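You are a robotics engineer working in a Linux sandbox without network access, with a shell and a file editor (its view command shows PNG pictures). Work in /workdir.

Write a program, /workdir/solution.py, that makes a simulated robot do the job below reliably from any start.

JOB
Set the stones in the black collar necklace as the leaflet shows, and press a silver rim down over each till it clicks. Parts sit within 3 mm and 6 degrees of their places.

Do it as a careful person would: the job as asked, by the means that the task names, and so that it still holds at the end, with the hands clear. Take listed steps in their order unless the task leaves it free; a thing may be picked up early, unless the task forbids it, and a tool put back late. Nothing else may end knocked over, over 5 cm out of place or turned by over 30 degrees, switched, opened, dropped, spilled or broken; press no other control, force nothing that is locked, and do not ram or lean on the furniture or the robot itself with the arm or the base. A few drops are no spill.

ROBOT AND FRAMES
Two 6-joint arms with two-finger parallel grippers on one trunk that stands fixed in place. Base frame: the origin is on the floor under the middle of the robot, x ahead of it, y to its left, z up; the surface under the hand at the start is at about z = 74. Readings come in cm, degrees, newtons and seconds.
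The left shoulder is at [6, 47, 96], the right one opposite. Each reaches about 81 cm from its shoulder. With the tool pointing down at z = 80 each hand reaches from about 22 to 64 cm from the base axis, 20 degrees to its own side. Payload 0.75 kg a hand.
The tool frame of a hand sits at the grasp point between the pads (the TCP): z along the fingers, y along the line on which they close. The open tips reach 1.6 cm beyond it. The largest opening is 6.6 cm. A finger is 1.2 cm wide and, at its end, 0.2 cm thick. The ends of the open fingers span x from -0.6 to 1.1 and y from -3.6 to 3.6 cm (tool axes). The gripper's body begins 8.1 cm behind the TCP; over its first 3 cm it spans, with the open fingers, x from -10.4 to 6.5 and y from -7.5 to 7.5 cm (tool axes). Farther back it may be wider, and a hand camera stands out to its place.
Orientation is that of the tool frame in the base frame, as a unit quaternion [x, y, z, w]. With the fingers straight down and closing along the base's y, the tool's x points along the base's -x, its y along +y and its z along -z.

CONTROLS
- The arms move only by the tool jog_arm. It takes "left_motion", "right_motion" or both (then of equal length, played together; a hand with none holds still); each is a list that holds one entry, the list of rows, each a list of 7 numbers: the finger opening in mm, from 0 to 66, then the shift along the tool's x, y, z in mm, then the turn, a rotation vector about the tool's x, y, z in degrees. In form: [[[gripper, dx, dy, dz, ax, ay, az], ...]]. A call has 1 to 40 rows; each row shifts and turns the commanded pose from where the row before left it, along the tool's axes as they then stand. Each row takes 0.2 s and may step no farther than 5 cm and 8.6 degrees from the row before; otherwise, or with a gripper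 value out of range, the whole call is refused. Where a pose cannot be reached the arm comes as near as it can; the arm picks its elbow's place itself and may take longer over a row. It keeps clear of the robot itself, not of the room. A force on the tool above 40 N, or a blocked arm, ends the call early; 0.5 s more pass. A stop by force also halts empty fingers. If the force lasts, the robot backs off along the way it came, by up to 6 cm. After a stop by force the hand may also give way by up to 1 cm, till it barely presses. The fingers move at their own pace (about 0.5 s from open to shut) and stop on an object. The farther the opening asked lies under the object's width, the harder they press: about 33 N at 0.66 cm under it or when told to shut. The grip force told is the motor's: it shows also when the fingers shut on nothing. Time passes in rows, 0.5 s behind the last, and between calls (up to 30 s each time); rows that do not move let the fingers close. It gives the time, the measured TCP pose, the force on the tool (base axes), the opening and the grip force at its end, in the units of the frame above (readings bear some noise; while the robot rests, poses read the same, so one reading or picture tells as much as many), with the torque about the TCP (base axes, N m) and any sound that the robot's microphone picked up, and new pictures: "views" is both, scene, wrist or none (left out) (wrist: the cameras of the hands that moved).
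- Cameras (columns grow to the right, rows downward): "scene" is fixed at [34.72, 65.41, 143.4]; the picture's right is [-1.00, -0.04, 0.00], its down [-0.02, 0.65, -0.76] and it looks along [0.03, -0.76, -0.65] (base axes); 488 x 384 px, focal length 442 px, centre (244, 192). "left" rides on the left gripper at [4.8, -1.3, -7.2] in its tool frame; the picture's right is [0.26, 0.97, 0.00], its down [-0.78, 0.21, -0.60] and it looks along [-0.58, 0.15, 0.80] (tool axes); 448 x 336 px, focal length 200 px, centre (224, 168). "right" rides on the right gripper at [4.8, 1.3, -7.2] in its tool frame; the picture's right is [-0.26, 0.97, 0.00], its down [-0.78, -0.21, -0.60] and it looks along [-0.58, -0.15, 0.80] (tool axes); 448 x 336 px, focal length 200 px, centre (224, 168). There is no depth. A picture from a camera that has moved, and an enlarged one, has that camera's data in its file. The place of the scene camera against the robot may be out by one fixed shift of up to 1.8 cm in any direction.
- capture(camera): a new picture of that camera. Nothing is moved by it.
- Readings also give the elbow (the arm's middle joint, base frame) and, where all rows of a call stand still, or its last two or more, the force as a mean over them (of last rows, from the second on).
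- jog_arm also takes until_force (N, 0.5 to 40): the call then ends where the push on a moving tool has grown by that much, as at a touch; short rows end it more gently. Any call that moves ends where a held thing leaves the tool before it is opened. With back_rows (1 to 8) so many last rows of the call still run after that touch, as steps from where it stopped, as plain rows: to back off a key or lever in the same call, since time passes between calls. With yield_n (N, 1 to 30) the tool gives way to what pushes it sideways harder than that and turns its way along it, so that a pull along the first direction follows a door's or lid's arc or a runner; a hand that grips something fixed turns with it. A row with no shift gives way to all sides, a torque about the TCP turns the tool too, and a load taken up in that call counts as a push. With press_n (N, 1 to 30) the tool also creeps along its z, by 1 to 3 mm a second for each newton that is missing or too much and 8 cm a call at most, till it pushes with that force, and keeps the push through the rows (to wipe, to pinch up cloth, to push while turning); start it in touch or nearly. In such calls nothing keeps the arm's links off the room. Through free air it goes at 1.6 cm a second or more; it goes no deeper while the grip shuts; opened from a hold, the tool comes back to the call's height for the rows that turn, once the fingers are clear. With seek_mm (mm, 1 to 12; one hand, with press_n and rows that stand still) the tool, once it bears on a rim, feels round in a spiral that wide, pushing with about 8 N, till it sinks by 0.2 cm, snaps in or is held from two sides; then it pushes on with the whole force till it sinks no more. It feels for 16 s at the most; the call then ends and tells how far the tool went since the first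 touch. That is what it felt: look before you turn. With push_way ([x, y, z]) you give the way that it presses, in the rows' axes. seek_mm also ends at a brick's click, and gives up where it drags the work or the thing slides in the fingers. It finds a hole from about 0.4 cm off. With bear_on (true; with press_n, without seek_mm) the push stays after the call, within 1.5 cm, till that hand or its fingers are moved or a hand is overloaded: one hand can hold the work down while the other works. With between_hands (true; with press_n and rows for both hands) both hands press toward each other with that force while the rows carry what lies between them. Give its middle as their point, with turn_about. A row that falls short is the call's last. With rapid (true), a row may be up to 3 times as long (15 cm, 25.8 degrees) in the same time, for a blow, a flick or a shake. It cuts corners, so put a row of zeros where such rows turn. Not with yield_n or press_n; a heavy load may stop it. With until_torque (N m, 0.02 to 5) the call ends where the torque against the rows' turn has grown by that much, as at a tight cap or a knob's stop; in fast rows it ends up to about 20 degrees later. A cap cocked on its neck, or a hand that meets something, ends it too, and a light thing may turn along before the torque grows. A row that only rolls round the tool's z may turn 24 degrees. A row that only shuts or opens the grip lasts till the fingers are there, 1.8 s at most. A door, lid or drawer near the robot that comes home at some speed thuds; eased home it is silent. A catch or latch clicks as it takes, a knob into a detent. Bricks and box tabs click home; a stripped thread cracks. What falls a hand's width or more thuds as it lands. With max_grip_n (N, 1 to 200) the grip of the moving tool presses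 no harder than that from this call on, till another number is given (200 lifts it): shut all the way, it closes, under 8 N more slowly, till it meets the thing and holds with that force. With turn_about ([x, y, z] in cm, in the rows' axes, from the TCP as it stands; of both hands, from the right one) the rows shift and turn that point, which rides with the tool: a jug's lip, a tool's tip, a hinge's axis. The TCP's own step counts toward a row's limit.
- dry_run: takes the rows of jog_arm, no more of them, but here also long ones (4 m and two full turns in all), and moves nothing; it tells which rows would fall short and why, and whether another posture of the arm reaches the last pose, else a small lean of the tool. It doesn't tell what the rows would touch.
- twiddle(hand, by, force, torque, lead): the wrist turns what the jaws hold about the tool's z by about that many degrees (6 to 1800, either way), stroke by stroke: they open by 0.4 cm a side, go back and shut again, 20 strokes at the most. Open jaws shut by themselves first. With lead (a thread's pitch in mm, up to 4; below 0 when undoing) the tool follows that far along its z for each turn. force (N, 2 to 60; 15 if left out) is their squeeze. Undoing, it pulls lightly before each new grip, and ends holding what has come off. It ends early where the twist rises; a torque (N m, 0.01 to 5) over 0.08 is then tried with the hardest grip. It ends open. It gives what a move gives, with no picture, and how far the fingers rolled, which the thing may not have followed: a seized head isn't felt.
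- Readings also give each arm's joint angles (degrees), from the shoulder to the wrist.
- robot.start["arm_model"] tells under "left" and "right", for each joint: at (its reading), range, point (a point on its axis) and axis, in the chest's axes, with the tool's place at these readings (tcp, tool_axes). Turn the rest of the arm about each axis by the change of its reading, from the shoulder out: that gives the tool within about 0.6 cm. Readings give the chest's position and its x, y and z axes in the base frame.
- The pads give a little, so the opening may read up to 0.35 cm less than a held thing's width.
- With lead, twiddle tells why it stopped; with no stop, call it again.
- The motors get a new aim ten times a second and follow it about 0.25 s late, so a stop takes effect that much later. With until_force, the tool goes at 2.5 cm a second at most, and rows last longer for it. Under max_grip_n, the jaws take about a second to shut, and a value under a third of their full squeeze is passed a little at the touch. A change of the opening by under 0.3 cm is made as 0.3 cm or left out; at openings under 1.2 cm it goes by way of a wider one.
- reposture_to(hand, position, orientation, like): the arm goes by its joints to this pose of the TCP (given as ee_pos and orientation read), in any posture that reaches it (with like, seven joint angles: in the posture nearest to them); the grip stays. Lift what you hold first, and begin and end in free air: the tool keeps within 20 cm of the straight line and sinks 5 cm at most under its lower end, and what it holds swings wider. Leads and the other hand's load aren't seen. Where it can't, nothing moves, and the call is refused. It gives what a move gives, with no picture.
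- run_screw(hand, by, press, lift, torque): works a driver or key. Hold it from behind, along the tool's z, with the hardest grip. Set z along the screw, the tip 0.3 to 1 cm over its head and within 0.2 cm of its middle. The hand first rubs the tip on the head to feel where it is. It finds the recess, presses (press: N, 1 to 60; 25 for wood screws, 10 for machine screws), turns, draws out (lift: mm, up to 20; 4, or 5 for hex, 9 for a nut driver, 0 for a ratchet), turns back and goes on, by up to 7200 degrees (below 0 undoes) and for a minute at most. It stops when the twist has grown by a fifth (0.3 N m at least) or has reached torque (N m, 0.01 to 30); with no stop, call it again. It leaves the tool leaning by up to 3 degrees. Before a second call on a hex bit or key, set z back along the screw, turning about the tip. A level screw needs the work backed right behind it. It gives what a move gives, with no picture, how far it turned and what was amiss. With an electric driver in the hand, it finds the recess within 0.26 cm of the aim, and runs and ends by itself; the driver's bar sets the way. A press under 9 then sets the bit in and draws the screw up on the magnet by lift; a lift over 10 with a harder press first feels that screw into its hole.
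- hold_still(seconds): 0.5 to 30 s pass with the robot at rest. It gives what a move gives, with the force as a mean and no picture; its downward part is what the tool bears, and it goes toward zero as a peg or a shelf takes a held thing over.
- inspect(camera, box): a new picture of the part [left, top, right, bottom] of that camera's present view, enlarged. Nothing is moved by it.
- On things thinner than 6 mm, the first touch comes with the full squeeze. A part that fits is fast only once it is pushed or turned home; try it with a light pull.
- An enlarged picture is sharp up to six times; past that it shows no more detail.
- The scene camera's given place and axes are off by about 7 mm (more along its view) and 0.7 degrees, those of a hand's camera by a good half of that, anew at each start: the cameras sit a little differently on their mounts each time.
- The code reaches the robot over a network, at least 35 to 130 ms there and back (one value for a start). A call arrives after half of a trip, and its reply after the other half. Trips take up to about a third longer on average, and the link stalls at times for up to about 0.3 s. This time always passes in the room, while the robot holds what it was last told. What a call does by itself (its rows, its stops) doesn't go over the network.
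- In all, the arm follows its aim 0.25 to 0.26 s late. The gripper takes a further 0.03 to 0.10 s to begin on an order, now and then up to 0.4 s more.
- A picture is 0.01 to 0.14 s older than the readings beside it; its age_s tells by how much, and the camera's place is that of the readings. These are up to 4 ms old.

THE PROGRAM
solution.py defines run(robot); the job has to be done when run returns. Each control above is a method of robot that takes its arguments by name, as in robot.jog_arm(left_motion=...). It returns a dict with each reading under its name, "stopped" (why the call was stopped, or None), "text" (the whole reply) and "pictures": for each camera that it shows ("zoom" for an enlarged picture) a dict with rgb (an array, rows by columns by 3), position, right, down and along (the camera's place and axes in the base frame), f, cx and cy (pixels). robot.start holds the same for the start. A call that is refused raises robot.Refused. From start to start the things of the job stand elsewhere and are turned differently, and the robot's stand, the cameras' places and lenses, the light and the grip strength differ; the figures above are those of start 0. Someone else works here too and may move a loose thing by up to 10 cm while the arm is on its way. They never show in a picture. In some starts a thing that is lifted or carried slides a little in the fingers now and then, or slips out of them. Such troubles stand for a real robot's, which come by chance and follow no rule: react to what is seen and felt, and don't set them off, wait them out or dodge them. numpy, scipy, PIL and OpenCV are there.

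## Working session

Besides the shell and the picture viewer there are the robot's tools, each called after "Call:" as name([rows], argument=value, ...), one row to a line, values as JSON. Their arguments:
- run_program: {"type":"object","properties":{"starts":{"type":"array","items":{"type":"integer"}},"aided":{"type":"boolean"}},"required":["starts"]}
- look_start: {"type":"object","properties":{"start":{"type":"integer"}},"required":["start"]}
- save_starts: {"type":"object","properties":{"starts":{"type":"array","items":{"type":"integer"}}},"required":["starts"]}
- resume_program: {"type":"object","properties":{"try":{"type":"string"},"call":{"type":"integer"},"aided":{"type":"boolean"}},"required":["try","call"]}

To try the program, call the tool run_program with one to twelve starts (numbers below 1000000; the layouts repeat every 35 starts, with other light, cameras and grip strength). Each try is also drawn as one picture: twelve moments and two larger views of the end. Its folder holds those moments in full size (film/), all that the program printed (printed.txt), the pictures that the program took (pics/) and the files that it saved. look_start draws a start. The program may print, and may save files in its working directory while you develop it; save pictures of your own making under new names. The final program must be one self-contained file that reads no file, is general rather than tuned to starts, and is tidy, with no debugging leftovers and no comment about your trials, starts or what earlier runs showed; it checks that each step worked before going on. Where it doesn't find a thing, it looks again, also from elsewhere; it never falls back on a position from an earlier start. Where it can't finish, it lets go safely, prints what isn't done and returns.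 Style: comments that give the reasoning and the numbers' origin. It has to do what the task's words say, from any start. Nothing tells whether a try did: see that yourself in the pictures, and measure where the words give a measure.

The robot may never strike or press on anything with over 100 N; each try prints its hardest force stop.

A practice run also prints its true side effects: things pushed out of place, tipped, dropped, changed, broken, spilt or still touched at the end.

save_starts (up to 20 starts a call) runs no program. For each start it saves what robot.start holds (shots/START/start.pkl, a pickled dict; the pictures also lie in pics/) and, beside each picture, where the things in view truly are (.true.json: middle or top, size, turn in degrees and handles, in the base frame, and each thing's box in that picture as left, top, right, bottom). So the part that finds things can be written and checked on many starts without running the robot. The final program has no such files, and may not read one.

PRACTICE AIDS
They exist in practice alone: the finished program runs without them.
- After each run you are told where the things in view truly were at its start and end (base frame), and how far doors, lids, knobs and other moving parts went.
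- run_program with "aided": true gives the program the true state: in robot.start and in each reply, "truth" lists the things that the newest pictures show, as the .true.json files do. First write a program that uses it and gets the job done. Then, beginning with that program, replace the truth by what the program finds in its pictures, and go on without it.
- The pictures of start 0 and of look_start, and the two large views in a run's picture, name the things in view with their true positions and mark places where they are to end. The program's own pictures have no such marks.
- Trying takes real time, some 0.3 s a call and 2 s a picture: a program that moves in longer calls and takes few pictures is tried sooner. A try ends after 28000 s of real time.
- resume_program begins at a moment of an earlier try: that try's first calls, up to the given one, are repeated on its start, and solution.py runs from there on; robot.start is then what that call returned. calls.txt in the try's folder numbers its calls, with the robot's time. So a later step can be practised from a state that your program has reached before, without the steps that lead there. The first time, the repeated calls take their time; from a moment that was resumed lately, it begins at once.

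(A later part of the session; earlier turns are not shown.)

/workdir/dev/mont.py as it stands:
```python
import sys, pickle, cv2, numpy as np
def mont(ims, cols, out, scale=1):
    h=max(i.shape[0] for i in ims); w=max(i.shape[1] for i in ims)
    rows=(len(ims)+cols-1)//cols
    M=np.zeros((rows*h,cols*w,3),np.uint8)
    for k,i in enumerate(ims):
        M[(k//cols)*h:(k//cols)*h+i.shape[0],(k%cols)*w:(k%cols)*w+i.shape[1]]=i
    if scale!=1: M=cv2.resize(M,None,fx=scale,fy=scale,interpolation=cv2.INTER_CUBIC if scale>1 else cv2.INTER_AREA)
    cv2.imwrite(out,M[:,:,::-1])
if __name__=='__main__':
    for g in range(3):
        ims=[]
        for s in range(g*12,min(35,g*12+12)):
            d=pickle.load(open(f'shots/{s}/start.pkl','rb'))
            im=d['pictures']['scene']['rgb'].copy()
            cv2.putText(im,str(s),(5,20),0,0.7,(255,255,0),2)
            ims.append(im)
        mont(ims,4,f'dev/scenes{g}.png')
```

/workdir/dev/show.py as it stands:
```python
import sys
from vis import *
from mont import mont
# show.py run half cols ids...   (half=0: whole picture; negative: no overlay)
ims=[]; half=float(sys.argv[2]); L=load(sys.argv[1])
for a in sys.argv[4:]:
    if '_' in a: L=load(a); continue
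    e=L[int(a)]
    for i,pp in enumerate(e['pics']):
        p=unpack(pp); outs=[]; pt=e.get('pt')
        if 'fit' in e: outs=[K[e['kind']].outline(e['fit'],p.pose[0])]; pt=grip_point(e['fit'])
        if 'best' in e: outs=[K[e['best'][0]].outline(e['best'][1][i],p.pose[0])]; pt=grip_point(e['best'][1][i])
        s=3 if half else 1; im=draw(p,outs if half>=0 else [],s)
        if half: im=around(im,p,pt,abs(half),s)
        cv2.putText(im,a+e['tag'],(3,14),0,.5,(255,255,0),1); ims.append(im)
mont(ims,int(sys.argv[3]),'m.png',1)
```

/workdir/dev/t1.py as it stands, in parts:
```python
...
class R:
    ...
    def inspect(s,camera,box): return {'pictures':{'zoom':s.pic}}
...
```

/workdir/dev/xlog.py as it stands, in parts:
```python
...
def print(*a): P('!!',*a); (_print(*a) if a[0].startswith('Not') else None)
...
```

```bash
cd /workdir; awk '$1>=600 && $1<=704' runs/051_start160/out.txt | cut -c1-250; cd dev; python3 show.py 051_start160 -3 4 146 147 153 154 155 158 159 169
```

```text
 603    collar 0.80/13.0 [ 0.04  0.04  0.13  0.06 -0.13  0.75]
 603    colour 0.04 tiny blue stone #115
 603   SITS True tiny blue stone 
 603 STEP call 371
 610  identify #116 tiny b T0 m8.6 | tiny b T180 m4.9 | tiny b T21 m1.5 0.72/11.6 0.82/11.6
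 610   recognised tiny blue stone T0 lead 7.3
 610 examined True True tiny blue stone [34.1  6.5 74.4] T0 
 610 PLAN tiny blue stone [34.1  6.5 74.4] T0 cup -73.95 right cost 3.2 slant 27 lean 27 pad [-0.   0.   1.4] open 2.8
 618   refit take #117 0.93/9.3 [0.04 0.02 0.29] 0.1
 620   refit take #118 0.90/9.9 [-0.01 -0.01 -0.  ] 0.4
 624   took w -0.14 off pad [-0.11  0.    0.09] tipgap 0.39
 628   refit lift #119 0.93/6.9 [-0.    0.01 -0.01] 0.5
 628   lifted #120 0.92/6.7 0.91/6.9 0.03 2 tipgap 0.39
 637    over #121 0.79/6.7 0.83/6.9 0.04 3 collar 0.82/13.7 [-0.18  0.02  3.17]
 639    over #122 0.75/6.6 0.59/6.1 0.21 1 collar 0.80/13.4 [ 0.01 -0.01  1.49]
 640    over #123 0.74/6.7 0.79/6.7 0.09 1 collar 0.77/13.8 [0.04 0.08 0.64]
 641    over #124 0.73/6.7 0.51/6.0 0.23 1 collar 0.79/12.7 [0.12 0.13 1.03]
 643    over #125 0.72/6.6 0.80/6.8 0.20 3 collar 0.81/13.6 [0.09 0.02 0.86]
 644    over #126 0.70/6.6 0.75/6.6 0.26 1 collar 0.82/13.6 [0.05 0.03 0.85]
 649    collar 0.83/14.0 [-0.16 -0.07 -0.06 -0.21  0.12  0.44]
 649    colour 0.05 tiny blue stone #127
 649   SITS True tiny blue stone 
 649 STEP call 403
 651    collar 0.90/96.6 [ 0.18 -0.02 -0.04  0.1  -0.11 -0.79]
 651    colour 0.07 tiny blue stone #128
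 651    colour 0.05 tiny blue stone #129
 651    colour 0.04 large purple stone #130
 651    colour 0.05 small red stone #131
 651    colour 0.02 medium teal stone #132
 651    colour 0.05 medium teal stone #133
 651    colour 0.04 small red stone #134
 651 STEP call 405
 659  identify #135 large  T1 m13.7 | medium T13 m-1.3 | medium T11 m-1.6 0.63/29.9 0.63/30.1
 659   recognised large rim T1 lead 15.0
 659 examined True True large rim [ 48.  -18.2  75.4] T0 
 659 PLAN large rim [ 48.  -18.2  75.4] T0 cup 0 right cost 2.7 slant 24 lean 24 pad [0.02 0.   1.4 ] open 4.6
 666   refit take #136 0.67/27.6 [-0.07 -0.01  0.11] 0.3
 667   refit take #137 0.66/27.8 [ 0.01  0.   -0.03] 0.5
 672   took w -0.08 off pad [ 0.    0.   -0.03] tipgap 0.22
 675   refit lift #138 0.57/24.7 [0.02 0.02 0.16] 1.5
 675   lifted #139 0.57/24.7 0.57/24.8 0.02 1 tipgap 0.02
 682    over #140 0.71/24.9 0.74/24.8 0.12 0 collar 0.91/21.8 [-0.26 -0.25  3.13]
 684    over #141 0.72/24.7 0.77/24.8 0.13 1 collar 0.90/22.2 [-0.1  -0.1   1.66]
 685    over #142 0.75/24.7 0.78/24.8 0.13 1 collar 0.81/22.2 [-0.01  0.29  0.77]
 687    over #143 0.75/24.8 0.79/25.0 0.13 0 collar 0.89/21.7 [-0.11 -0.02  0.86]
 688    over #144 0.75/24.8 0.79/24.9 0.12 1 collar 0.81/21.4 [-0.02  0.12  0.85]
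 689    over #145 0.75/24.7 0.79/24.8 0.12 0 collar 0.82/21.7 [-0.13 -0.    0.72]
 690    over #146 0.75/24.8 0.79/25.0 0.10 1 collar 0.81/21.9 [ 0.01 -0.08  0.75]
 704   press grip False landed [0.09 0.15 0.14] 3:z-0.01,xy0.01,F8/8 7:z-0.03,xy0.02,F4/13 3:z-0.02,xy0.03,F10/8 
 704    collar 0.80/25.8 [ 0.25 -0.06 -0.01 -0.34 -0.6  -0.57]
 704   refit sits #147 0.73/27.7 [ 0.08 -0.02  0.23] 3.5
 704   SITS True large rim 
 704 STEP call 443
 704 PRESS large rim cup 0 right lean 21 cost 1.4
```

View /workdir/dev/m.png

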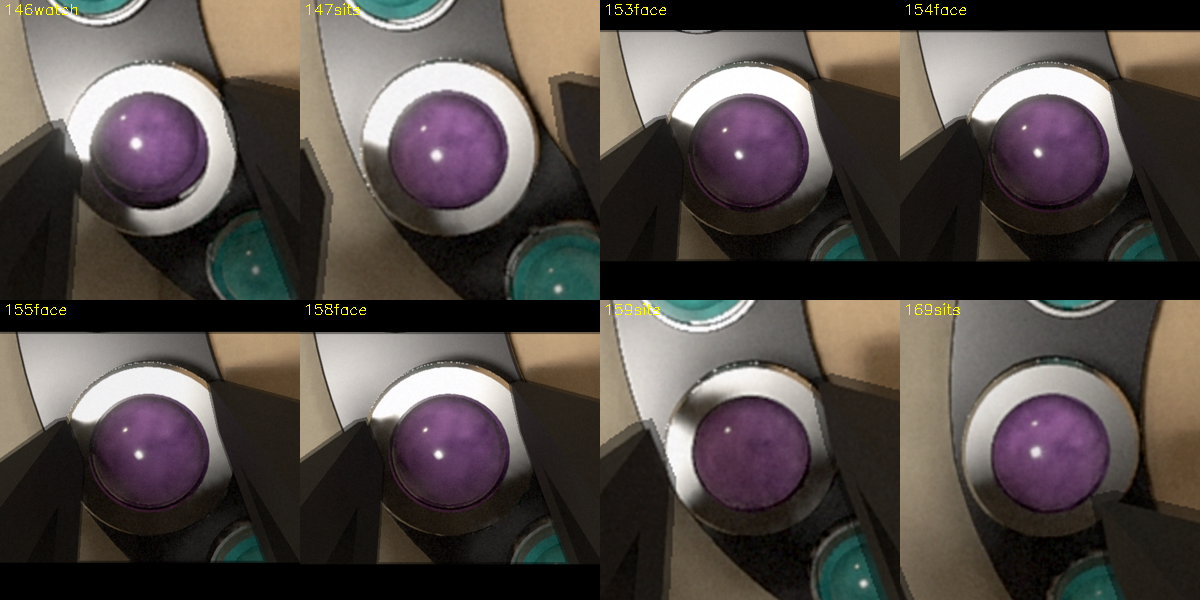

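```bash
cd /workdir; cat > solution.py <<'E'
def run(robot):
    print(robot.start.get('heard'), '|', list(robot.start.keys()))
    print([ (t['name'],t['centre'],t.get('tilt')) for t in robot.start.get('truth',[]) if 'large' in t['name']])
    r=robot.inspect(camera='right',box=[100,100,300,300])
    print(r.get('heard'), list(r.keys()), r['text'][:400])
    print([ (t['name'],t['centre'],t.get('tilt')) for t in r.get('truth',[]) if 'large' in t['name']])
E
```

```text
(no output)
```

Call:
resume_program(try="051_start160", call=458, aided=true)

```text
start 160: the program ran to its end; ended at 715 s after 1 calls; force stops 0; side effects: sc rim is still touched; picture: runs/052_start160/film.png
truly, at the start (base frame, cm): large purple stone middle [54.9, 12.0, 75.8], turned -143.0 degrees; medium teal stone middle [39.6, 1.8, 75.7], turned -75.0 degrees; medium teal stone middle [34.1, 10.1, 74.6], turned -172.0 degrees; small red stone middle [48.7, 16.1, 75.7], turned 109.0 degrees; small red stone middle [40.1, 25.2, 74.6], turned 78.0 degrees; tiny blue stone middle [33.9, 6.3, 74.5], turned -173.0 degrees; tiny blue stone middle [30.2, 12.6, 74.5], turned -142.0 degrees; large silver rim middle [47.5, -18.5, 75.5], turned -90.0 degrees; medium silver rim middle [30.6, -9.5, 74.4], turned -168.0 degrees; medium silver rim middle [37.6, -15.7, 75.5], turned -43.0 degrees; small silver rim middle [53.9, -33.5, 75.3], turned 73.0 degrees; small silver rim middle [45.4, -25.1, 75.5], turned -20.0 degrees; tiny silver rim middle [54.6, -25.0, 75.5], turned 12.0 degrees; tiny silver rim middle [59.3, -17.8, 75.5], turned 179.0 degrees; medium yellow stone middle [41.0, 13.8, 75.7], turned -90.0 degrees; black collar necklace middle [50.2, -5.0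, 75.5], turned -90.0 degrees
truly, at the end (base frame, cm): large purple stone middle [44.2, -5.0, 76.2], turned -100.0 degrees; medium teal stone middle [45.0, -1.4, 76.1], turned -23.0 degrees; medium teal stone middle [45.0, -8.6, 76.1], turned 50.0 degrees; small red stone middle [47.2, -11.2, 76.1], turned 160.0 degrees; small red stone middle [47.2, 1.2, 76.1], turned -123.0 degrees; tiny blue stone middle [49.9, -12.6, 76.0], turned 111.0 degrees; tiny blue stone middle [49.9, 2.6, 76.1], turned 114.0 degrees; large silver rim middle [44.2, -5.0, 75.9], turned 70.0 degrees; medium silver rim middle [30.6, -9.5, 74.4], turned -168.0 degrees; medium silver rim middle [37.6, -15.7, 75.5], turned -43.0 degrees; small silver rim middle [53.9, -33.5, 75.2], turned 72.0 degrees; small silver rim middle [45.4, -25.1, 75.5], turned -20.0 degrees; tiny silver rim middle [54.6, -25.0, 75.5], turned 13.0 degrees; tiny silver rim middle [59.3, -17.8, 75.5], turned 179.0 degrees; black collar necklace middle [50.3, -5.0, 75.5], turned -90.0 degrees; collar stone board middle [48.5, -5.0, 74.8], turned -90.0 degrees
snap | ['stopped', 'text', 'time', 'left_ee_pos', 'left_orientation', 'left_wrist_force', 'left_ft_torque', 'left_width', 'left_grasp_force', 'left_joint angles', 'left_elbow', 'right_ee_pos', 'right_orientation', 'right_wrist_force', 'right_ft_torque', 'right_width', 'right_grasp_force', 'right_joint angles', 'right_elbow', 'chest position', 'chest axes', 'heard', '4.11 times; it has an f, cx and cy of its own', 'truth', 'pictures', 'arm_model']
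[('large purple stone', [44.2, -5.0, 76.2], 0), ('large silver rim', [44.2, -5.0, 76.0], 1)]
None ['stopped', 'text', '1.68 times; it has an f, cx and cy of its own', 'truth', 'pictures'] 1.68 times; it has an f, cx and cy of its own
[('large purple stone', [44.2, -5.0, 76.2], 0), ('large silver rim', [44.2, -5.0, 75.9], 0)]
```

```bash
cd /workdir/dev; cat ed.py; grep -n "self.robot\.\|robot\.\(inspect\|capture\)" src/*.py; awk '$1>=476 && $1<=520' ../runs/051_start154/out.txt | cut -c1-200; python3 show.py 051_start154 -3 4 82 83 84 95 96 97 254 255 256 259 264 265
```

```text
def sub(f,a,b,n=1):
    f='src/'+f if f[0].isdigit() else f
    s=open(f).read(); assert s.count(a)>=1,(f,a); open(f,'w').write(s.replace(a,b) if n==0 else s.replace(a,b,n))
def between(f,a,b,new):
    f='src/'+f if f[0].isdigit() else f
    s=open(f).read(); i=s.index(a); j=s.index(b,i) if b else len(s); open(f,'w').write(s[:i]+new+s[j:])
src/30_arm.py:77:        self.read(self.robot.reposture_to(hand=self.side, position=position.tolist(), like=np.insert(q, 2, 0).tolist(),
src/30_arm.py:94:            self.read(self.robot.jog_arm(**{self.side + "_motion": [rows[first:first + 40]]}, **options))
src/30_arm.py:171:        shot = self.robot.inspect(camera=self.side, box=box)["pictures"]["zoom"]
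 477    over #93 0.71/6.5 0.71/6.8 0.11 1 collar 0.70/25.3 [ 0.26 -0.36  3.78]
 479    over #94 0.80/6.8 0.81/6.8 0.06 2 collar 0.68/26.1 [ 0.21 -0.14  1.61]
 480    over #95 0.86/6.5 0.84/6.5 0.02 1 collar 0.67/27.1 [-0.37 -0.01  0.57]
 482    over #96 0.81/6.5 0.82/6.6 0.03 1 collar 0.78/25.7 [0.03 0.1  0.63]
 483    over #97 0.80/6.7 0.82/6.5 0.09 2 collar 0.63/28.2 [0.11 0.04 1.01]
 484    over #98 0.83/6.5 0.85/6.5 0.03 2 collar 0.78/25.7 [-0.27  0.    0.49]
 486    over #99 0.77/6.8 0.80/6.6 0.10 3 collar 0.80/25.4 [0.15 0.03 0.82]
 487    over #100 0.82/6.9 0.85/6.6 0.03 2 collar 0.67/28.2 [0.17 0.09 1.01]
 489    over #101 0.82/6.5 0.83/6.5 0.05 1 collar 0.78/25.7 [-0.46 -0.12  0.53]
 490    over #102 0.80/6.7 0.82/6.7 0.04 2 collar 0.65/25.0 [ 0.34 -0.16  1.37]
 492    over #103 0.75/6.7 0.78/6.5 0.09 1 collar 0.76/25.4 [-0.16  0.01  0.57]
 493    over #104 0.78/6.8 0.79/6.8 0.07 2 collar 0.70/26.2 [ 0.47 -0.05  1.15]
 495    over #105 0.81/6.5 0.84/6.7 0.07 1 collar 0.64/26.8 [-0.18 -0.05  0.87]
 496    over #106 0.82/6.7 0.83/6.9 0.06 1 collar 0.64/26.9 [0.07 0.03 0.83]
 502    collar 0.67/27.3 [ 0.09  0.12  0.05  0.09  0.01 -0.16]
 502    colour 0.16 tiny blue stone #107
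 502   SITS True tiny blue stone 
 502 STEP call 321
 504    collar 0.73/74.7 [ 0.06 -0.18  0.16 -0.3  -0.17 -0.77]
 504    colour 0.10 large purple stone #108
 504    colour 0.08 medium teal stone #109
 504    colour 0.06 medium teal stone #110
 504    colour 0.10 small red stone #111
 504    colour 0.04 small red stone #112
 504    colour inf tiny blue stone #113
 507    collar 0.80/27.7 [ 0.26  0.14  0.17 -0.23 -0.08  0.08]
 507    colour 0.07 tiny blue stone #114
 507   SITS True tiny blue stone 
 507    colour 0.12 tiny blue stone #115
 507 STEP call 326
 516  identify #116 large  T25 m5.4 | medium T26 m-5.3 | large  T61 m-5.3 0.57/30.6 0.41/24.1
 516   recognised large rim T25 lead 10.7
 516 examined True True large rim [ 36.1 -13.8  74.9] T25 
 516 PLAN large rim [ 36.1 -13.8  74.9] T25 cup 0 right cost 2.6 slant 21 lean -4 pad [0.02 0.   1.4 ] open 4.6
```

```bash
cd /workdir/dev; cat src/50_find.py
```

```text
# ---------------------------------------------------------------- finding the parts
def good(fit, share=.42):
    return fit.length > 2 and fit.matched > share * fit.length


def refit(picture, kind, pose, reach, spread):
    """The part's pose in a close picture, when it lies within reach (cm) of this one."""
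    def outline_at(at):
        return kind.outline(at, picture.pose[0])

    scale, sight = picture.scale(pose[0]), unit(pose[0] - picture.pose[0])
    guesses = [(pose[0] + depth * spread[2] * sight, pose[1]) for depth in (-1, 0, 1)]
    guess = picture.best_slide(outline_at, guesses, reach, max(2, int(.05 * scale)))
    return align(picture, outline_at, guess, spread, np.maximum(np.array([.12, .09, .06, .045, .03, .03]) * scale, 1.5))


def filled_collar(room):
    """The collar's outline with the rims that lie on it, and the middle of the top and the radius of each part there."""
    pieces, posts = [COLLAR], []
    for part in room.parts:
        if part.cup:
            height = SHOULDER_HEIGHT if part.kind.hue else RIM_HEIGHT + RESTING * (not part.fast)
            top = on_collar(part.cup.angle, CUP_CIRCLE, CUP_FLOOR + height)
            posts.append((top, part.kind.radius))
            # Over the outer cups the fingers hide nearly all else.
            pieces += [circle(top, STONE_RADII[part.kind.size] + edge, .25) for edge in (-.15, .375) if not part.kind.hue]
    return joined(pieces), posts


def track_collar(arm, room, picture):
    """The collar as this picture shows it to this arm."""
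    outline, posts = filled_collar(room)
    eye = relative(room.collar, picture.pose)[0]
    for top, radius in posts:
        points = outline[0]
        # Where the sight line from each point passes the post, from its foot to a little over its top.
        shares = np.linspace(0, 1, 4)[:, None, None] * (top[2] + .1 - points[:, 2:]) / (eye[2] - points[:, 2:])
        apart = np.linalg.norm((points + shares * (eye - points) - top)[..., :2], axis=2).min(0)
        outline = only(outline, (apart > radius + .08) | (points[:, 2] > top[2] - .01))
    position, axes = room.collar
    scale = picture.scale(position)

    def fitted(turns, spread):
        guess = picture.best_slide(lambda pose: placed(outline, pose), [(position, turn(2, a) @ axes) for a in turns], 1, 2)
        return align(picture, lambda pose: placed(outline, pose), guess, 2 * arm.doubt(position) + np.diag(spread) ** 2,
                     (.2 * scale, .12 * scale, 3, 2, 2), room.collar)

    # Some 0.8 of the outline is matched as a rule. If it is much less, a finger may have turned the collar, or lifted it
    # so that it rides on the disc; but a freer fit always gains a little, so it has to be clearly better.
    fit = fitted([0], [.15, .15, .1, .1, .1, 1.5])
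    moved = fit if good(fit, .68) else fitted(range(-2 * COLLAR_PLAY, 2 * COLLAR_PLAY + 1), [.4, .4, .3, 1.5, 1.5, 3])
    return moved if good(moved, fit.matched / max(fit.length, 1) + .12) else fit


def directions(tilts, spacing):
    """Unit vectors with these tilts from upright, about that many degrees apart all round."""
    return np.vstack([turn(2, np.linspace(0, 360, max(round(360 * np.sin(np.radians(tilt)) / spacing), 1), endpoint=False))
                      @ turn(1, tilt)[:, 2] for tilt in tilts])


def resting(room, kind, ray_from, point, axis):
    """The pose of a part with this axis that is seen at the point, when it lies on what is under it."""
    tilt = angle_between(axis, UP)
    if 12 < tilt < 70 and abs(room.beside_board(point)) < kind.radius + .5:
        z = room.board_top + .1  # it leans on the board's edge
    else:
        z = room.ground(point) + kind.rest_height(tilt) + (kind.height / 2 - GRIP_HEIGHT) * axis[2]
    middle = ray_from + (point - ray_from) * (z - ray_from[2]) / (point[2] - ray_from[2])
    return middle - axis * kind.height / 2, axes_along(axis)


def merit(fit):
    """Outline that lies on edges speaks for a fit, and the rest against it; but faint edges are often missed."""
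    return fit.matched - .4 * fit.length


def identify(pictures, room, kinds, point, axes, reach, count):
    """Which of the kinds lies near the point, and how. So many unlike guesses are fitted; gives (kind, a fit for each
    picture) for each, the best first."""
    if abs(room.beside_board(point)) < 3:
        # A part that leans on the board's edge is tilted square to it.
        leaning = turn(1, np.r_[15:66:5, -160:-114:9])[:, :, 2] @ axes_along(UP, room.off_board(point)).T
        axes = np.vstack([axes, leaning[leaning[:, 2] > axes[:, 2].min() - .01]])
    tried = []
    for kind in kinds:
        merits, poses = zip(*[picture.slide(lambda pose: kind.outline(pose, picture.pose[0]),
                                            [resting(room, kind, picture.pose[0], point, axis) for axis in axes],
                                            reach, max(1, round(.08 * picture.scale(point)))) for picture in pictures])
        for axis, total, *found in zip(axes, sum(merits), *poses):
            # A long outline gathers more by chance.
            length = sum(kind.outline(pose, picture.pose[0])[2].sum() for picture, pose in zip(pictures, found))
            tried.append((total - .2 * length, kind, axis, found))
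    best = []
    for _, kind, axis, poses in sorted(tried, key=lambda entry: -entry[0]):
        if len(best) < count and all(kind is not other or angle_between(axis, theirs) > 22 for other, theirs, _ in best):
            best.append((kind, axis, [resting(room, kind, picture.pose[0], pose[0] + axis * kind.height / 2, axis)
                                      for picture, pose in zip(pictures, poses)]))
    return sorted([(kind, settle(pictures, kind, poses)) for kind, _, poses in best], key=lambda entry: -sum(map(merit, entry[1])))


def settle(pictures, kind, poses):
    """Fit a part in several pictures. They share its axis, but each has its own error of some mm in the place."""
    start, spread = poses, np.array([.3, .3, .3, 8, 8, 8])
    for reach in (.16, .12, .09, .06, .04, .03):
        fits = [align(picture, lambda at: kind.outline(at, picture.pose[0]), pose, spread,
                      [max(reach * picture.scale(pose[0]), 1.5)], (first[0], pose[1]))
                for picture, pose, first in zip(pictures, poses, start)]
        weights = [np.linalg.inv(np.linalg.inv(fit.information + np.diag(1 / spread ** 2))[3:, 3:] + np.eye(3)) for fit in fits]
        turns = [weight @ twist_between(poses[0], fit.pose)[3:] for weight, fit in zip(weights, fits)]
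        axes = rotation(np.linalg.solve(sum(weights), sum(turns))) @ poses[0][1]
        poses = [(fit.pose[0] + (fit.pose[1] - axes)[:, 2] * kind.height / 2, axes) for fit in fits]
    return [Fit(pose, fit.information, fit.length, fit.matched) for pose, fit in zip(poses, fits)]


WOOD = np.array([1.16, 1, .78])  # red, green and blue of the table and the board in white light
SURE = 4.5          # a rim with this merit in the survey is one; corners and shadows stay under it, and so do a few rims
FAINT = 9           # a stone's tint is over 12 even in the hand's shadow; an empty cup's is under 6
SURVEY_SCALE = 12   # pixels to the cm in the levelled picture, about what the camera gives from the survey's height


def balanced(picture):
    """The picture without its colour cast, which is told by the wood that fills most of it."""
    pixels = picture.smooth[::4, ::4].reshape(-1, 3)
    wood = pixels[(pixels.mean(1) > 50) & (pixels[:, 0] > 1.1 * pixels[:, 2])]
    gains = np.clip(WOOD / np.median(wood / wood[:, 1:2], 0), .88, 1.12) if len(wood) > 200 else 1
    return (picture.rgb * gains).astype(np.float32)


def tint_of(picture, kind):
    """How strongly each pixel has a stone's colour: in full within 11 degrees of its hue, not at all from 44 on."""
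    phases = np.radians(2 * kind.hue - np.array([0, 120, 240], np.float32))
    rgb = cv2.GaussianBlur(balanced(picture), (0, 0), .8)
    along, across = rgb @ np.cos(phases), abs(rgb @ np.sin(phases))
    return along - 1.3 * np.maximum(across - .2 * along, 0)


def framed(picture, kind, pose):
    """Whether a rim in this pose has its stone's colour in the middle and not on its face. By their edges alone,
    a bare stone and its cup would pass for a rim."""
    tint, radius = tint_of(picture, STONES[kind.size]), STONE_RADII[kind.size]
    middle, face = (lookup(tint, picture.project(placed(circle(RIM_HEIGHT * UP, r, .05), pose)[0])[None])
                    for r in (radius / 2, radius))
    # A bare stone's colour covers over 0.3 of that circle, give or take the fit's error; a rim leaves under 0.1.
    return np.median(middle) > FAINT and np.mean(face > max(.35 * np.median(middle), FAINT)) < .15


def colour_miss(picture, kind, pose, rimmed=False):
    """How far (cm) the middle of a stone's colour lies from where this pose has it; infinite if it isn't there.
    Unlike its edges, the colour can't be mixed up with the cup's wall."""
    tint = tint_of(picture, kind)
    lip, radius = (RIM_HEIGHT, kind.radius - LEDGE) if rimmed else (CUP_TOP - CUP_FLOOR, kind.radius)
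    rings = np.vstack([circle([0, 0, max(z, lip)], min(r, radius) + .01, .1)[0] for r, z in kind.profile])
    hull = cv2.convexHull(np.round(picture.project(rings @ pose[1].T + pose[0]) * 16).astype(np.int32))
    expected, scale = cv2.fillConvexPoly(np.zeros_like(picture.free), hull, 1, shift=4), picture.scale(pose[0])
    near = cv2.distanceTransform(1 - expected, cv2.DIST_L2, 3) < .7 * scale
    expected = expected * picture.free > 0
    if expected.sum() < (radius * scale) ** 2 or np.median(tint[expected]) < FAINT:
        return np.inf
    seen = (tint > max(.35 * np.median(tint[expected]), 7)) & near & (picture.free > 0)
    return np.linalg.norm(np.argwhere(seen).mean(0) - np.argwhere(expected).mean(0)) / scale


def colour_masks(picture, kinds):
    """Where the picture has each stone's colour."""
    hue, saturation, value = np.moveaxis(cv2.cvtColor(balanced(picture) / 255, cv2.COLOR_RGB2HSV), -1, 0)
    for kind in kinds:
        # The wood's own hue lies between red and yellow, so those two have to be strong to count.
        strength, width = (.6, 6) if kind.hue < 30 else (.26, 13)
        yield (abs((hue / 2 - kind.hue + 90) % 180 - 90) <= width) & (saturation > strength) & (value > .1)


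def narrowed(picture, kind, point):
    """For a stone, only edges near its colour count: the board's side looks much like a stone on its edge.
    Shade and glare take up to 0.35 cm off the colour."""
    if not kind.hue:
        return picture
    off_colour = 1 - cv2.medianBlur(next(colour_masks(picture, [kind])).astype(np.uint8), 5)
    return picture.heeding((cv2.distanceTransform(off_colour, cv2.DIST_L2, 3) < .35 * picture.scale(point)).astype(np.uint8))


def glints(picture, kind, pose):
    """Whether a lamp is mirrored in the face that a stone turns to the camera. Such a spot stands out by over 120 on
    a dome and by under 50 on a base. The wall mirrors a streak either way up, so it is left out."""
    radius, domed = kind.radius - .25, (picture.pose[0] - pose[0]) @ pose[1][:, 2] > 0
    rings = ((SHOULDER_HEIGHT, radius), (kind.height, radius / 2)) if domed else ((0, radius),)
    pixels = picture.project(placed(joined(circle(z * UP, r, .1) for z, r in rings), pose)[0])
    face = cv2.fillConvexPoly(np.zeros_like(picture.free), cv2.convexHull(pixels.round().astype(np.int32)), 1)
    spots = cv2.morphologyEx(picture.smooth.min(2), cv2.MORPH_TOPHAT, np.ones((2 * int(.2 * picture.scale(pose[0])) + 1,) * 2))
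    return (spots * face).max() > 80


def ring_spots(level):
    """Pixels round which edges run on all sides, as round a rim. Grain and the board's edge run one way only."""
    n = int(1.9 * SURVEY_SCALE)
    y, x = np.mgrid[-n:n + 1, -n:n + 1] / SURVEY_SCALE
    radius, angle, field = np.hypot(x, y) + 1e-9, 2 * np.arctan2(y, x), level.field(1).astype(np.float32)
    sides = []
    for side in np.arange(4) * np.pi / 2:
        weights = ((radius > .5) & (radius < 1.8)) / radius * np.maximum(np.cos(angle - side), 0) ** 2
        sides.append(sum(cv2.filter2D(field[..., i], -1, weights * wave(angle)) for i, wave in enumerate((np.cos, np.sin)))
                     / weights.sum())
    roundness = np.min(sides, 0)
    return np.argwhere((roundness == cv2.dilate(roundness, np.ones((n + 9, n + 9)))) & (roundness > .05))[:, ::-1]


def spot_parts(picture, room, middle, handled):
    """The parts that a picture from high up shows whole. Once parts have been handled, one may also lie on the collar
    or stand on its edge."""
    level = picture.levelled(middle, 22, SURVEY_SCALE)
    spots = []
    for kind, mask in zip(STONES + SPARES, colour_masks(level, STONES + SPARES)):
        _, _, stats, pixels = cv2.connectedComponentsWithStats(cv2.morphologyEx(mask * level.free, cv2.MORPH_OPEN, np.ones((3, 3))))
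        share = stats[:, cv2.CC_STAT_AREA] / (np.pi * (kind.radius * SURVEY_SCALE) ** 2)
        spots += [([kind], pixel) for pixel in pixels[(share > .3) & (share < 2.2)]]
    spots += [(RIMS, pixel) for pixel in ring_spots(level)
              if all(np.linalg.norm(pixel - stone) > 2 * SURVEY_SCALE for _, stone in spots)]
    parts = []
    for kinds, pixel in spots:
        point = level.at_height(pixel, middle[2])
        if not room.on_table(point) or (room.beside_collar(point) < .5 and not handled) \
                or not picture.shows(circle(point, 1, 1)[0]).all():
            continue
        # A rim on its edge looks much like the board's edge, or like what shows between the table and the stand.
        by_board, by_stand = abs(room.beside_board(point)) < 2.5, point[0] < STAND_FRONT + 6
        on_edge = kinds is not RIMS or (handled and not by_board and not by_stand)
        tilts = [0, 180] + [20, 35, 50] * int(by_board) + [90] * int(on_edge)
        kind, (fit,) = identify([picture], room, kinds, point, directions(tilts, 25), .7, 4)[0]
        if merit(fit) > (0 if kind.hue else SURE if by_stand else 1.5):
            parts.append(Part(kind, fit.pose, merit(fit)))
    return parts


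def recognise(pictures, room, kinds, point):
    """The part in two close pictures: its kind, its fits, and their lead in merit over any other kind or pose."""
    guesses = identify(pictures, room, kinds, point, directions(range(0, 181, 15), 15), 1.8, 12)
    # Either way up a stone has much the same outline, but only its dome glints: the hand may shade one view, not both.
    domed = np.zeros(3)
    if kinds[0].hue:
        shines = np.array([glints(picture, kinds[0], fit.pose) for picture, fit in zip(pictures, guesses[0][1])])
        domed = (2 * shines - 1.1 * (not shines.any())) @ unit([picture.pose[0] - point for picture in pictures])

    def worth(guess):
        one, other = (fit.pose for fit in guess[1])
        # The arm's errors part the two places by up to 0.7 cm.
        return sum(map(merit, guess[1])) + domed @ one[1][:, 2] - 3 * max(np.linalg.norm(one[0] - other[0]) - .7, 0)

    kind, fits = best = max(guesses, key=worth)
    rivals = [worth(guess) for guess in guesses
              if guess[0] is not kind or angle_between(guess[1][0].pose[1][:, 2], fits[0].pose[1][:, 2]) > 25]
    return kind, fits, worth(best) - max(rivals, default=0)


def crossing(pictures, points):
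    """The point nearest to the sight lines from the pictures' cameras through these points."""
    across = [np.eye(3) - np.outer(*[unit(point - picture.pose[0])] * 2) for picture, point in zip(pictures, points)]
    return np.linalg.solve(sum(across) + 1e-3 * np.eye(3), sum(m @ point for m, point in zip(across, points)) + 1e-3 * points[0])
```

View /workdir/dev/m.png

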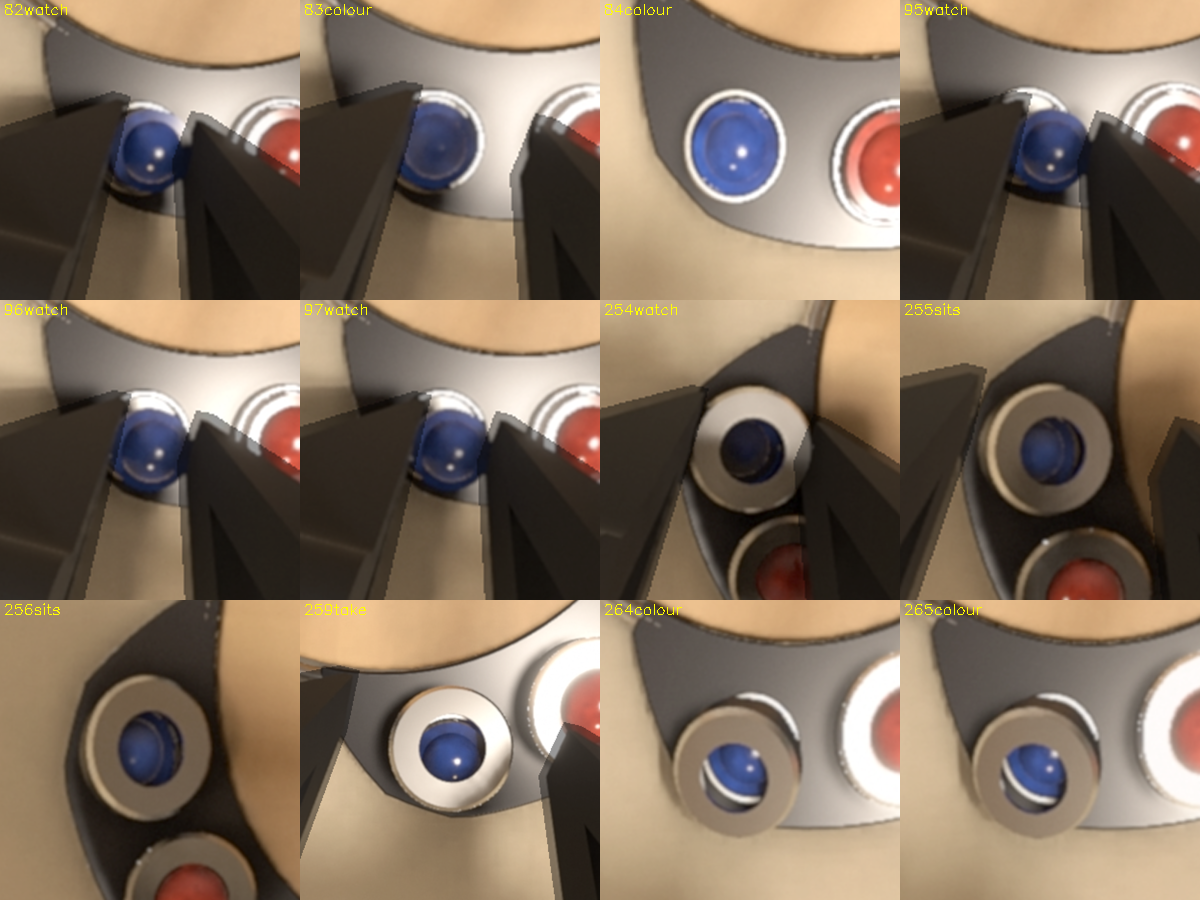

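```bash
cd /workdir/dev; cat src/70_eyes.py; cat vis.py; cat loose5.py
```

```text
# ---------------------------------------------------------------- looking about
def parking(arm):
    """Over the table's near corner on the arm's own side, clear of the other arm's work."""
    return np.array([28, -42. * MIRROR[arm.side], 97]), turn(1, 180)


def steep(sight):
    return (angle_between(sight, -UP) / 25) ** 2


class Lookout:
    """Works one arm at a time, and keeps the room's model up to date with the hands' cameras."""

    def __init__(self, robot):
        self.robot = robot
        self.arms = [Arm(robot, side) for side in MIRROR]
        # The collar has to be in the reach of both hands, so the search for it starts straight ahead.
        self.room = Room((np.array([56, 0, TABLE_GUESS + BOARD_THICK]), np.eye(3)))
        self.vain_looks = []  # from where to where, for each close look that settled nothing

    def use(self, arm):
        if arm is not self.arm:
            travel(self.arm, self.room, parking(self.arm))
            self.arm = arm

    def look_at(self, point, distance, half_height, wish, arms=None):
        """A picture of a point from about that distance; wish(sight lines, joints) is the cost of a view."""
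        rise(self.arm, self.room, .3)
        for farther in (1, 1.3, 1.7):
            options = []
            for arm in arms or self.arms:
                q, sight, cost = views(arm, self.room, point, distance * farther)
                if len(q):
                    cost = cost + wish(sight, q) + .3 * effort(q, arm.q) + 2.5 * (arm is not self.arm)
                    options += [(cost[i], arm, q[i]) for i in np.argsort(cost)[:6]]
            for _, arm, goal in sorted(options, key=lambda option: option[0]):
                path = way_to(arm, self.room, goal)
                if path is not None:
                    self.use(arm)
                    arm.follow(path)
                    return arm.look(point, half_height, .15)
        raise Failed("no view")

    def get_ready(self):
        """Find where each camera sits on its hand, where the collar is and how far each joint reads wrong."""
        for arm in self.arms:
            arm.restart(inverse(arm.side, *parking(arm)))
        for arm in self.arms:
            self.use(arm)
            for opening in (4.5, 3.5, 5.5):
                arm.grip(opening)
                if fit_mount(arm):
                    break
                # The fingertips didn't stand out against what is behind them.
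                travel(arm, self.room, (arm.pose[0] + [4, 7 * MIRROR[arm.side], 0], parking(arm)[1]))
            else:
                raise Failed(f"the {arm.side} camera doesn't find its fingertips")
        self.find_collar()
        sightings = []
        for arm in self.arms[::1 if self.arm is self.arms[0] else -1]:
            used = []

            def unlike_before(sight, q):
                apart = np.min([np.linalg.norm((q - other) * [1, 1, 1, 1, 1, .3], axis=1) for other in used], 0) if used else 0
                return steep(sight) / 3 - apart / 15

            for distance in (42, 34, 26, 20, 20, 17):
                middle = compose(self.room.collar, ([-2, 0, DISC_TOP], np.eye(3)))[0]
                picture = self.look_at(middle, distance, 11, unlike_before, [arm])
                used.append(picture.q)
                yaw = rotation_vector(self.room.collar[1])[2]
                fit = search_collar(picture, self.room.collar[0], 5, yaw + np.arange(-9, 10, 3))
                if fit:
                    sightings.append((arm, picture, fit, arm.doubt(fit.pose[0])))
                    calibrate(self.arms, self.room, sightings)

    def find_collar(self):
        for shift in ([0, 0, 0], [-6, -14, 0], [-6, 14, 0], [-14, 0, 0]):
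            point = self.room.collar[0] + shift
            picture = self.look_at(point, 42, 24, lambda sight, q: steep(sight))
            fit = search_collar(picture, point, 22, np.arange(0, 360, 5))
            if fit:
                return self.room.move_collar(fit.pose)
        raise Failed("the collar is not to be seen")

    def survey(self, middle, radius, enough=lambda: False, handled=True):
        """Look over the table within that radius, picture by picture, till all of it is seen or enough is found."""
        room = self.room
        cells = np.array([[x, y, room.board_top] for x in range(21, 80, 3) for y in range(-66, 67, 3)])
        cells = cells[room.on_table(cells) & (np.linalg.norm((cells - middle)[:, :2], axis=1) < radius)]
        cells = cells[(room.beside_collar(cells) > 0) | handled]
        while len(cells) and not enough():
            # A picture takes in some 11 cm all round; go on where that brings most, the arm's own side first.
            gain = (np.linalg.norm(cells[:, None] - cells, axis=2) < 11).sum(1)
            far = np.linalg.norm(cells - SHOULDER[self.arm.side], axis=1) + np.linalg.norm(cells - self.arm.pose[0], axis=1)
            target = cells[np.argmax(gain - .4 * far)]
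            seen = np.linalg.norm(cells - target, axis=1) < 4
            try:
                picture = self.look_at(target, 32, 12, lambda sight, q: steep(sight))
            except Halted:
                raise
            except Failed:
                cells = cells[~seen]
                continue
            seen |= np.all([picture.shows(cells + offset) for offset in circle(0, 3, 2.4)[0]], 0)
            cells = cells[~seen]
            for part in spot_parts(picture, room, target, handled):
                self.note(part)

    def note(self, part):
        """Enter a part in the room, unless it is one that is known better already."""
        room = self.room
        cup = room.cup_near(part.middle, .6)
        if cup and not part.kind.hue and not any(other.cup is cup for other in room.parts):
            return  # an empty cup is a ring too
        for other in room.parts:
            apart = np.linalg.norm((other.middle - part.middle)[:2])
            if other.cup:
                if apart < (1.2 if other.kind is part.kind or (other.kind in RIMS and not part.kind.hue) else 0):
                    return
            elif apart < 2.2 and (other.kind is part.kind or not (other.kind.hue and part.kind.hue)):
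                # Colour is surer than a ring.
                if not other.examined and (bool(part.kind.hue), part.merit) > (bool(other.kind.hue), other.merit):
                    other.kind, other.pose, other.merit = part.kind, part.pose, part.merit
                return
        room.parts.append(part)

    def examine(self, part):
        """Make sure of a part's kind and pose from two close, slanting views; says whether it may be there."""
        room, pictures, point = self.room, [], part.middle

        def slanting(sight, q):
            # From straight above, a part looks much the same either way up.
            cost = ((angle_between(sight, -UP) - 40) / 10) ** 2
            for eye, target in self.vain_looks:
                cost += 4 * (np.linalg.norm(target - point) < 3) * (angle_between(sight, target - eye) < 25)
            for picture in pictures:
                cost += (np.maximum(55 - angle_between(sight, point - picture.pose[0]), 0) / 12) ** 2
            return cost

        for _ in range(2):
            picture = self.look_at(point, 16, 4, slanting, [self.arm] if pictures else None)
            pictures.append(narrowed(picture, part.kind, point))
            self.vain_looks.append((picture.pose[0], point))
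            part.looks += 1
            if (pictures[-1].heeded * picture.free).sum() < (1.5 * part.kind.radius * picture.scale(point)) ** 2:
                return False
        kind, fits, lead = recognise(pictures, room, [part.kind] if part.kind.hue else RIMS, point)
        share = sum(fit.matched for fit in fits) / max(sum(fit.length for fit in fits), 12)
        axis = fits[0].pose[1][:, 2]
        middle = crossing(pictures, [fit.pose[0] + axis * kind.height / 2 for fit in fits])
        if share < .33 or middle[2] > room.board_top + TALLEST:
            return False  # there is nothing, or it is printed on the leaflet
        by_collar = room.beside_collar(middle) < 1
        if by_collar:
            pose = middle - axis * kind.height / 2, axes_along(axis)
        else:
            # With nothing to lean on, a part that is nearly level is level.
            if angle_between(axis, UP) < (12 if abs(room.beside_board(middle)) < 2.5 else 25):
                axis = UP
            pose = resting(room, kind, middle + 20 * UP, middle, axis)
        part.kind, part.pose = kind, pose
        # A rim mirrors the wood, so that only some 0.4 of its outline may show; but among the cups as much fits by
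        # chance. A poor fit off the pictures' middle only tells where to look.
        enough = .6 if np.linalg.norm((middle - point)[:2]) > 1 else .5 if lead < 2 or by_collar else .38
        if share > enough and lead > 1:
            part.examined, part.merit, part.looks = True, np.inf, 0
            del self.vain_looks[-2:]
            room.leaflet = max(room.leaflet, room.local(middle)[0] + kind.radius + .8)
        return part.looks < 6
from core import *
import pickle
K={k.name:k for k in RIMS+STONES+SPARES}
def draw(pic,outlines,s=2,cols=((0,255,0),(255,0,255),(0,255,255))):
    im=cv2.resize((255*(pic.rgb/255.)**.75*(.6+.4*pic.free[...,None])).astype(np.uint8),None,fx=s,fy=s,interpolation=cv2.INTER_CUBIC)
    for o,c in zip(outlines,cols*10):
        for u in pic.project(o[0]):
            if abs(u).max()<3000: cv2.circle(im,(int((u[0]+.5)*s*16-8),int((u[1]+.5)*s*16-8)),int(7*s),c,-1,cv2.LINE_AA,4)
    return im
def campose(c): return np.array(c['position'],float),Rotation.from_matrix(np.array([c['right'],c['down'],c['along']]).T).as_matrix()
def unpack(e):
    s=dict(e['shot'])
    if 'jpg' in s: s['rgb']=cv2.imdecode(s['jpg'],1)
    p=Picture(s,e['pose']); p.free=np.unpackbits(e['free']).reshape(p.free.shape); p.tool=e['tool']; p.q=e['q']; return p
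def load(run):
    import glob
    return pickle.load(open(glob.glob(f'/workdir/runs/*{run}/log.pkl')[-1],'rb'))
def around(im,pic,pt,half,s,size=300):
    u=(pic.project(pt)+.5)*s; h=int(half*pic.scale(pt)*s)
    im=cv2.copyMakeBorder(im,2000,2000,2000,2000,cv2.BORDER_CONSTANT); x,y=(u+2000).astype(int)
    return cv2.resize(im[y-h:y+h,x-h:x+h],(size,size),interpolation=cv2.INTER_AREA)
from loose import *
for run,a,b in (('050_start141',153,171),('050_start141',262,280),('049_start133',283,310),('049_start131',94,101)):
    print(run)
    for i,tag,arm,room,p in pictures(run,a,b):
        f=track_collar(arm,room,p); print(i,tag[:5],'%.2f/%3.0f %s'%(f.matched/f.length,f.length,twist_between(room.collar,f.pose).round(1)),end=' | ')
    print()
```

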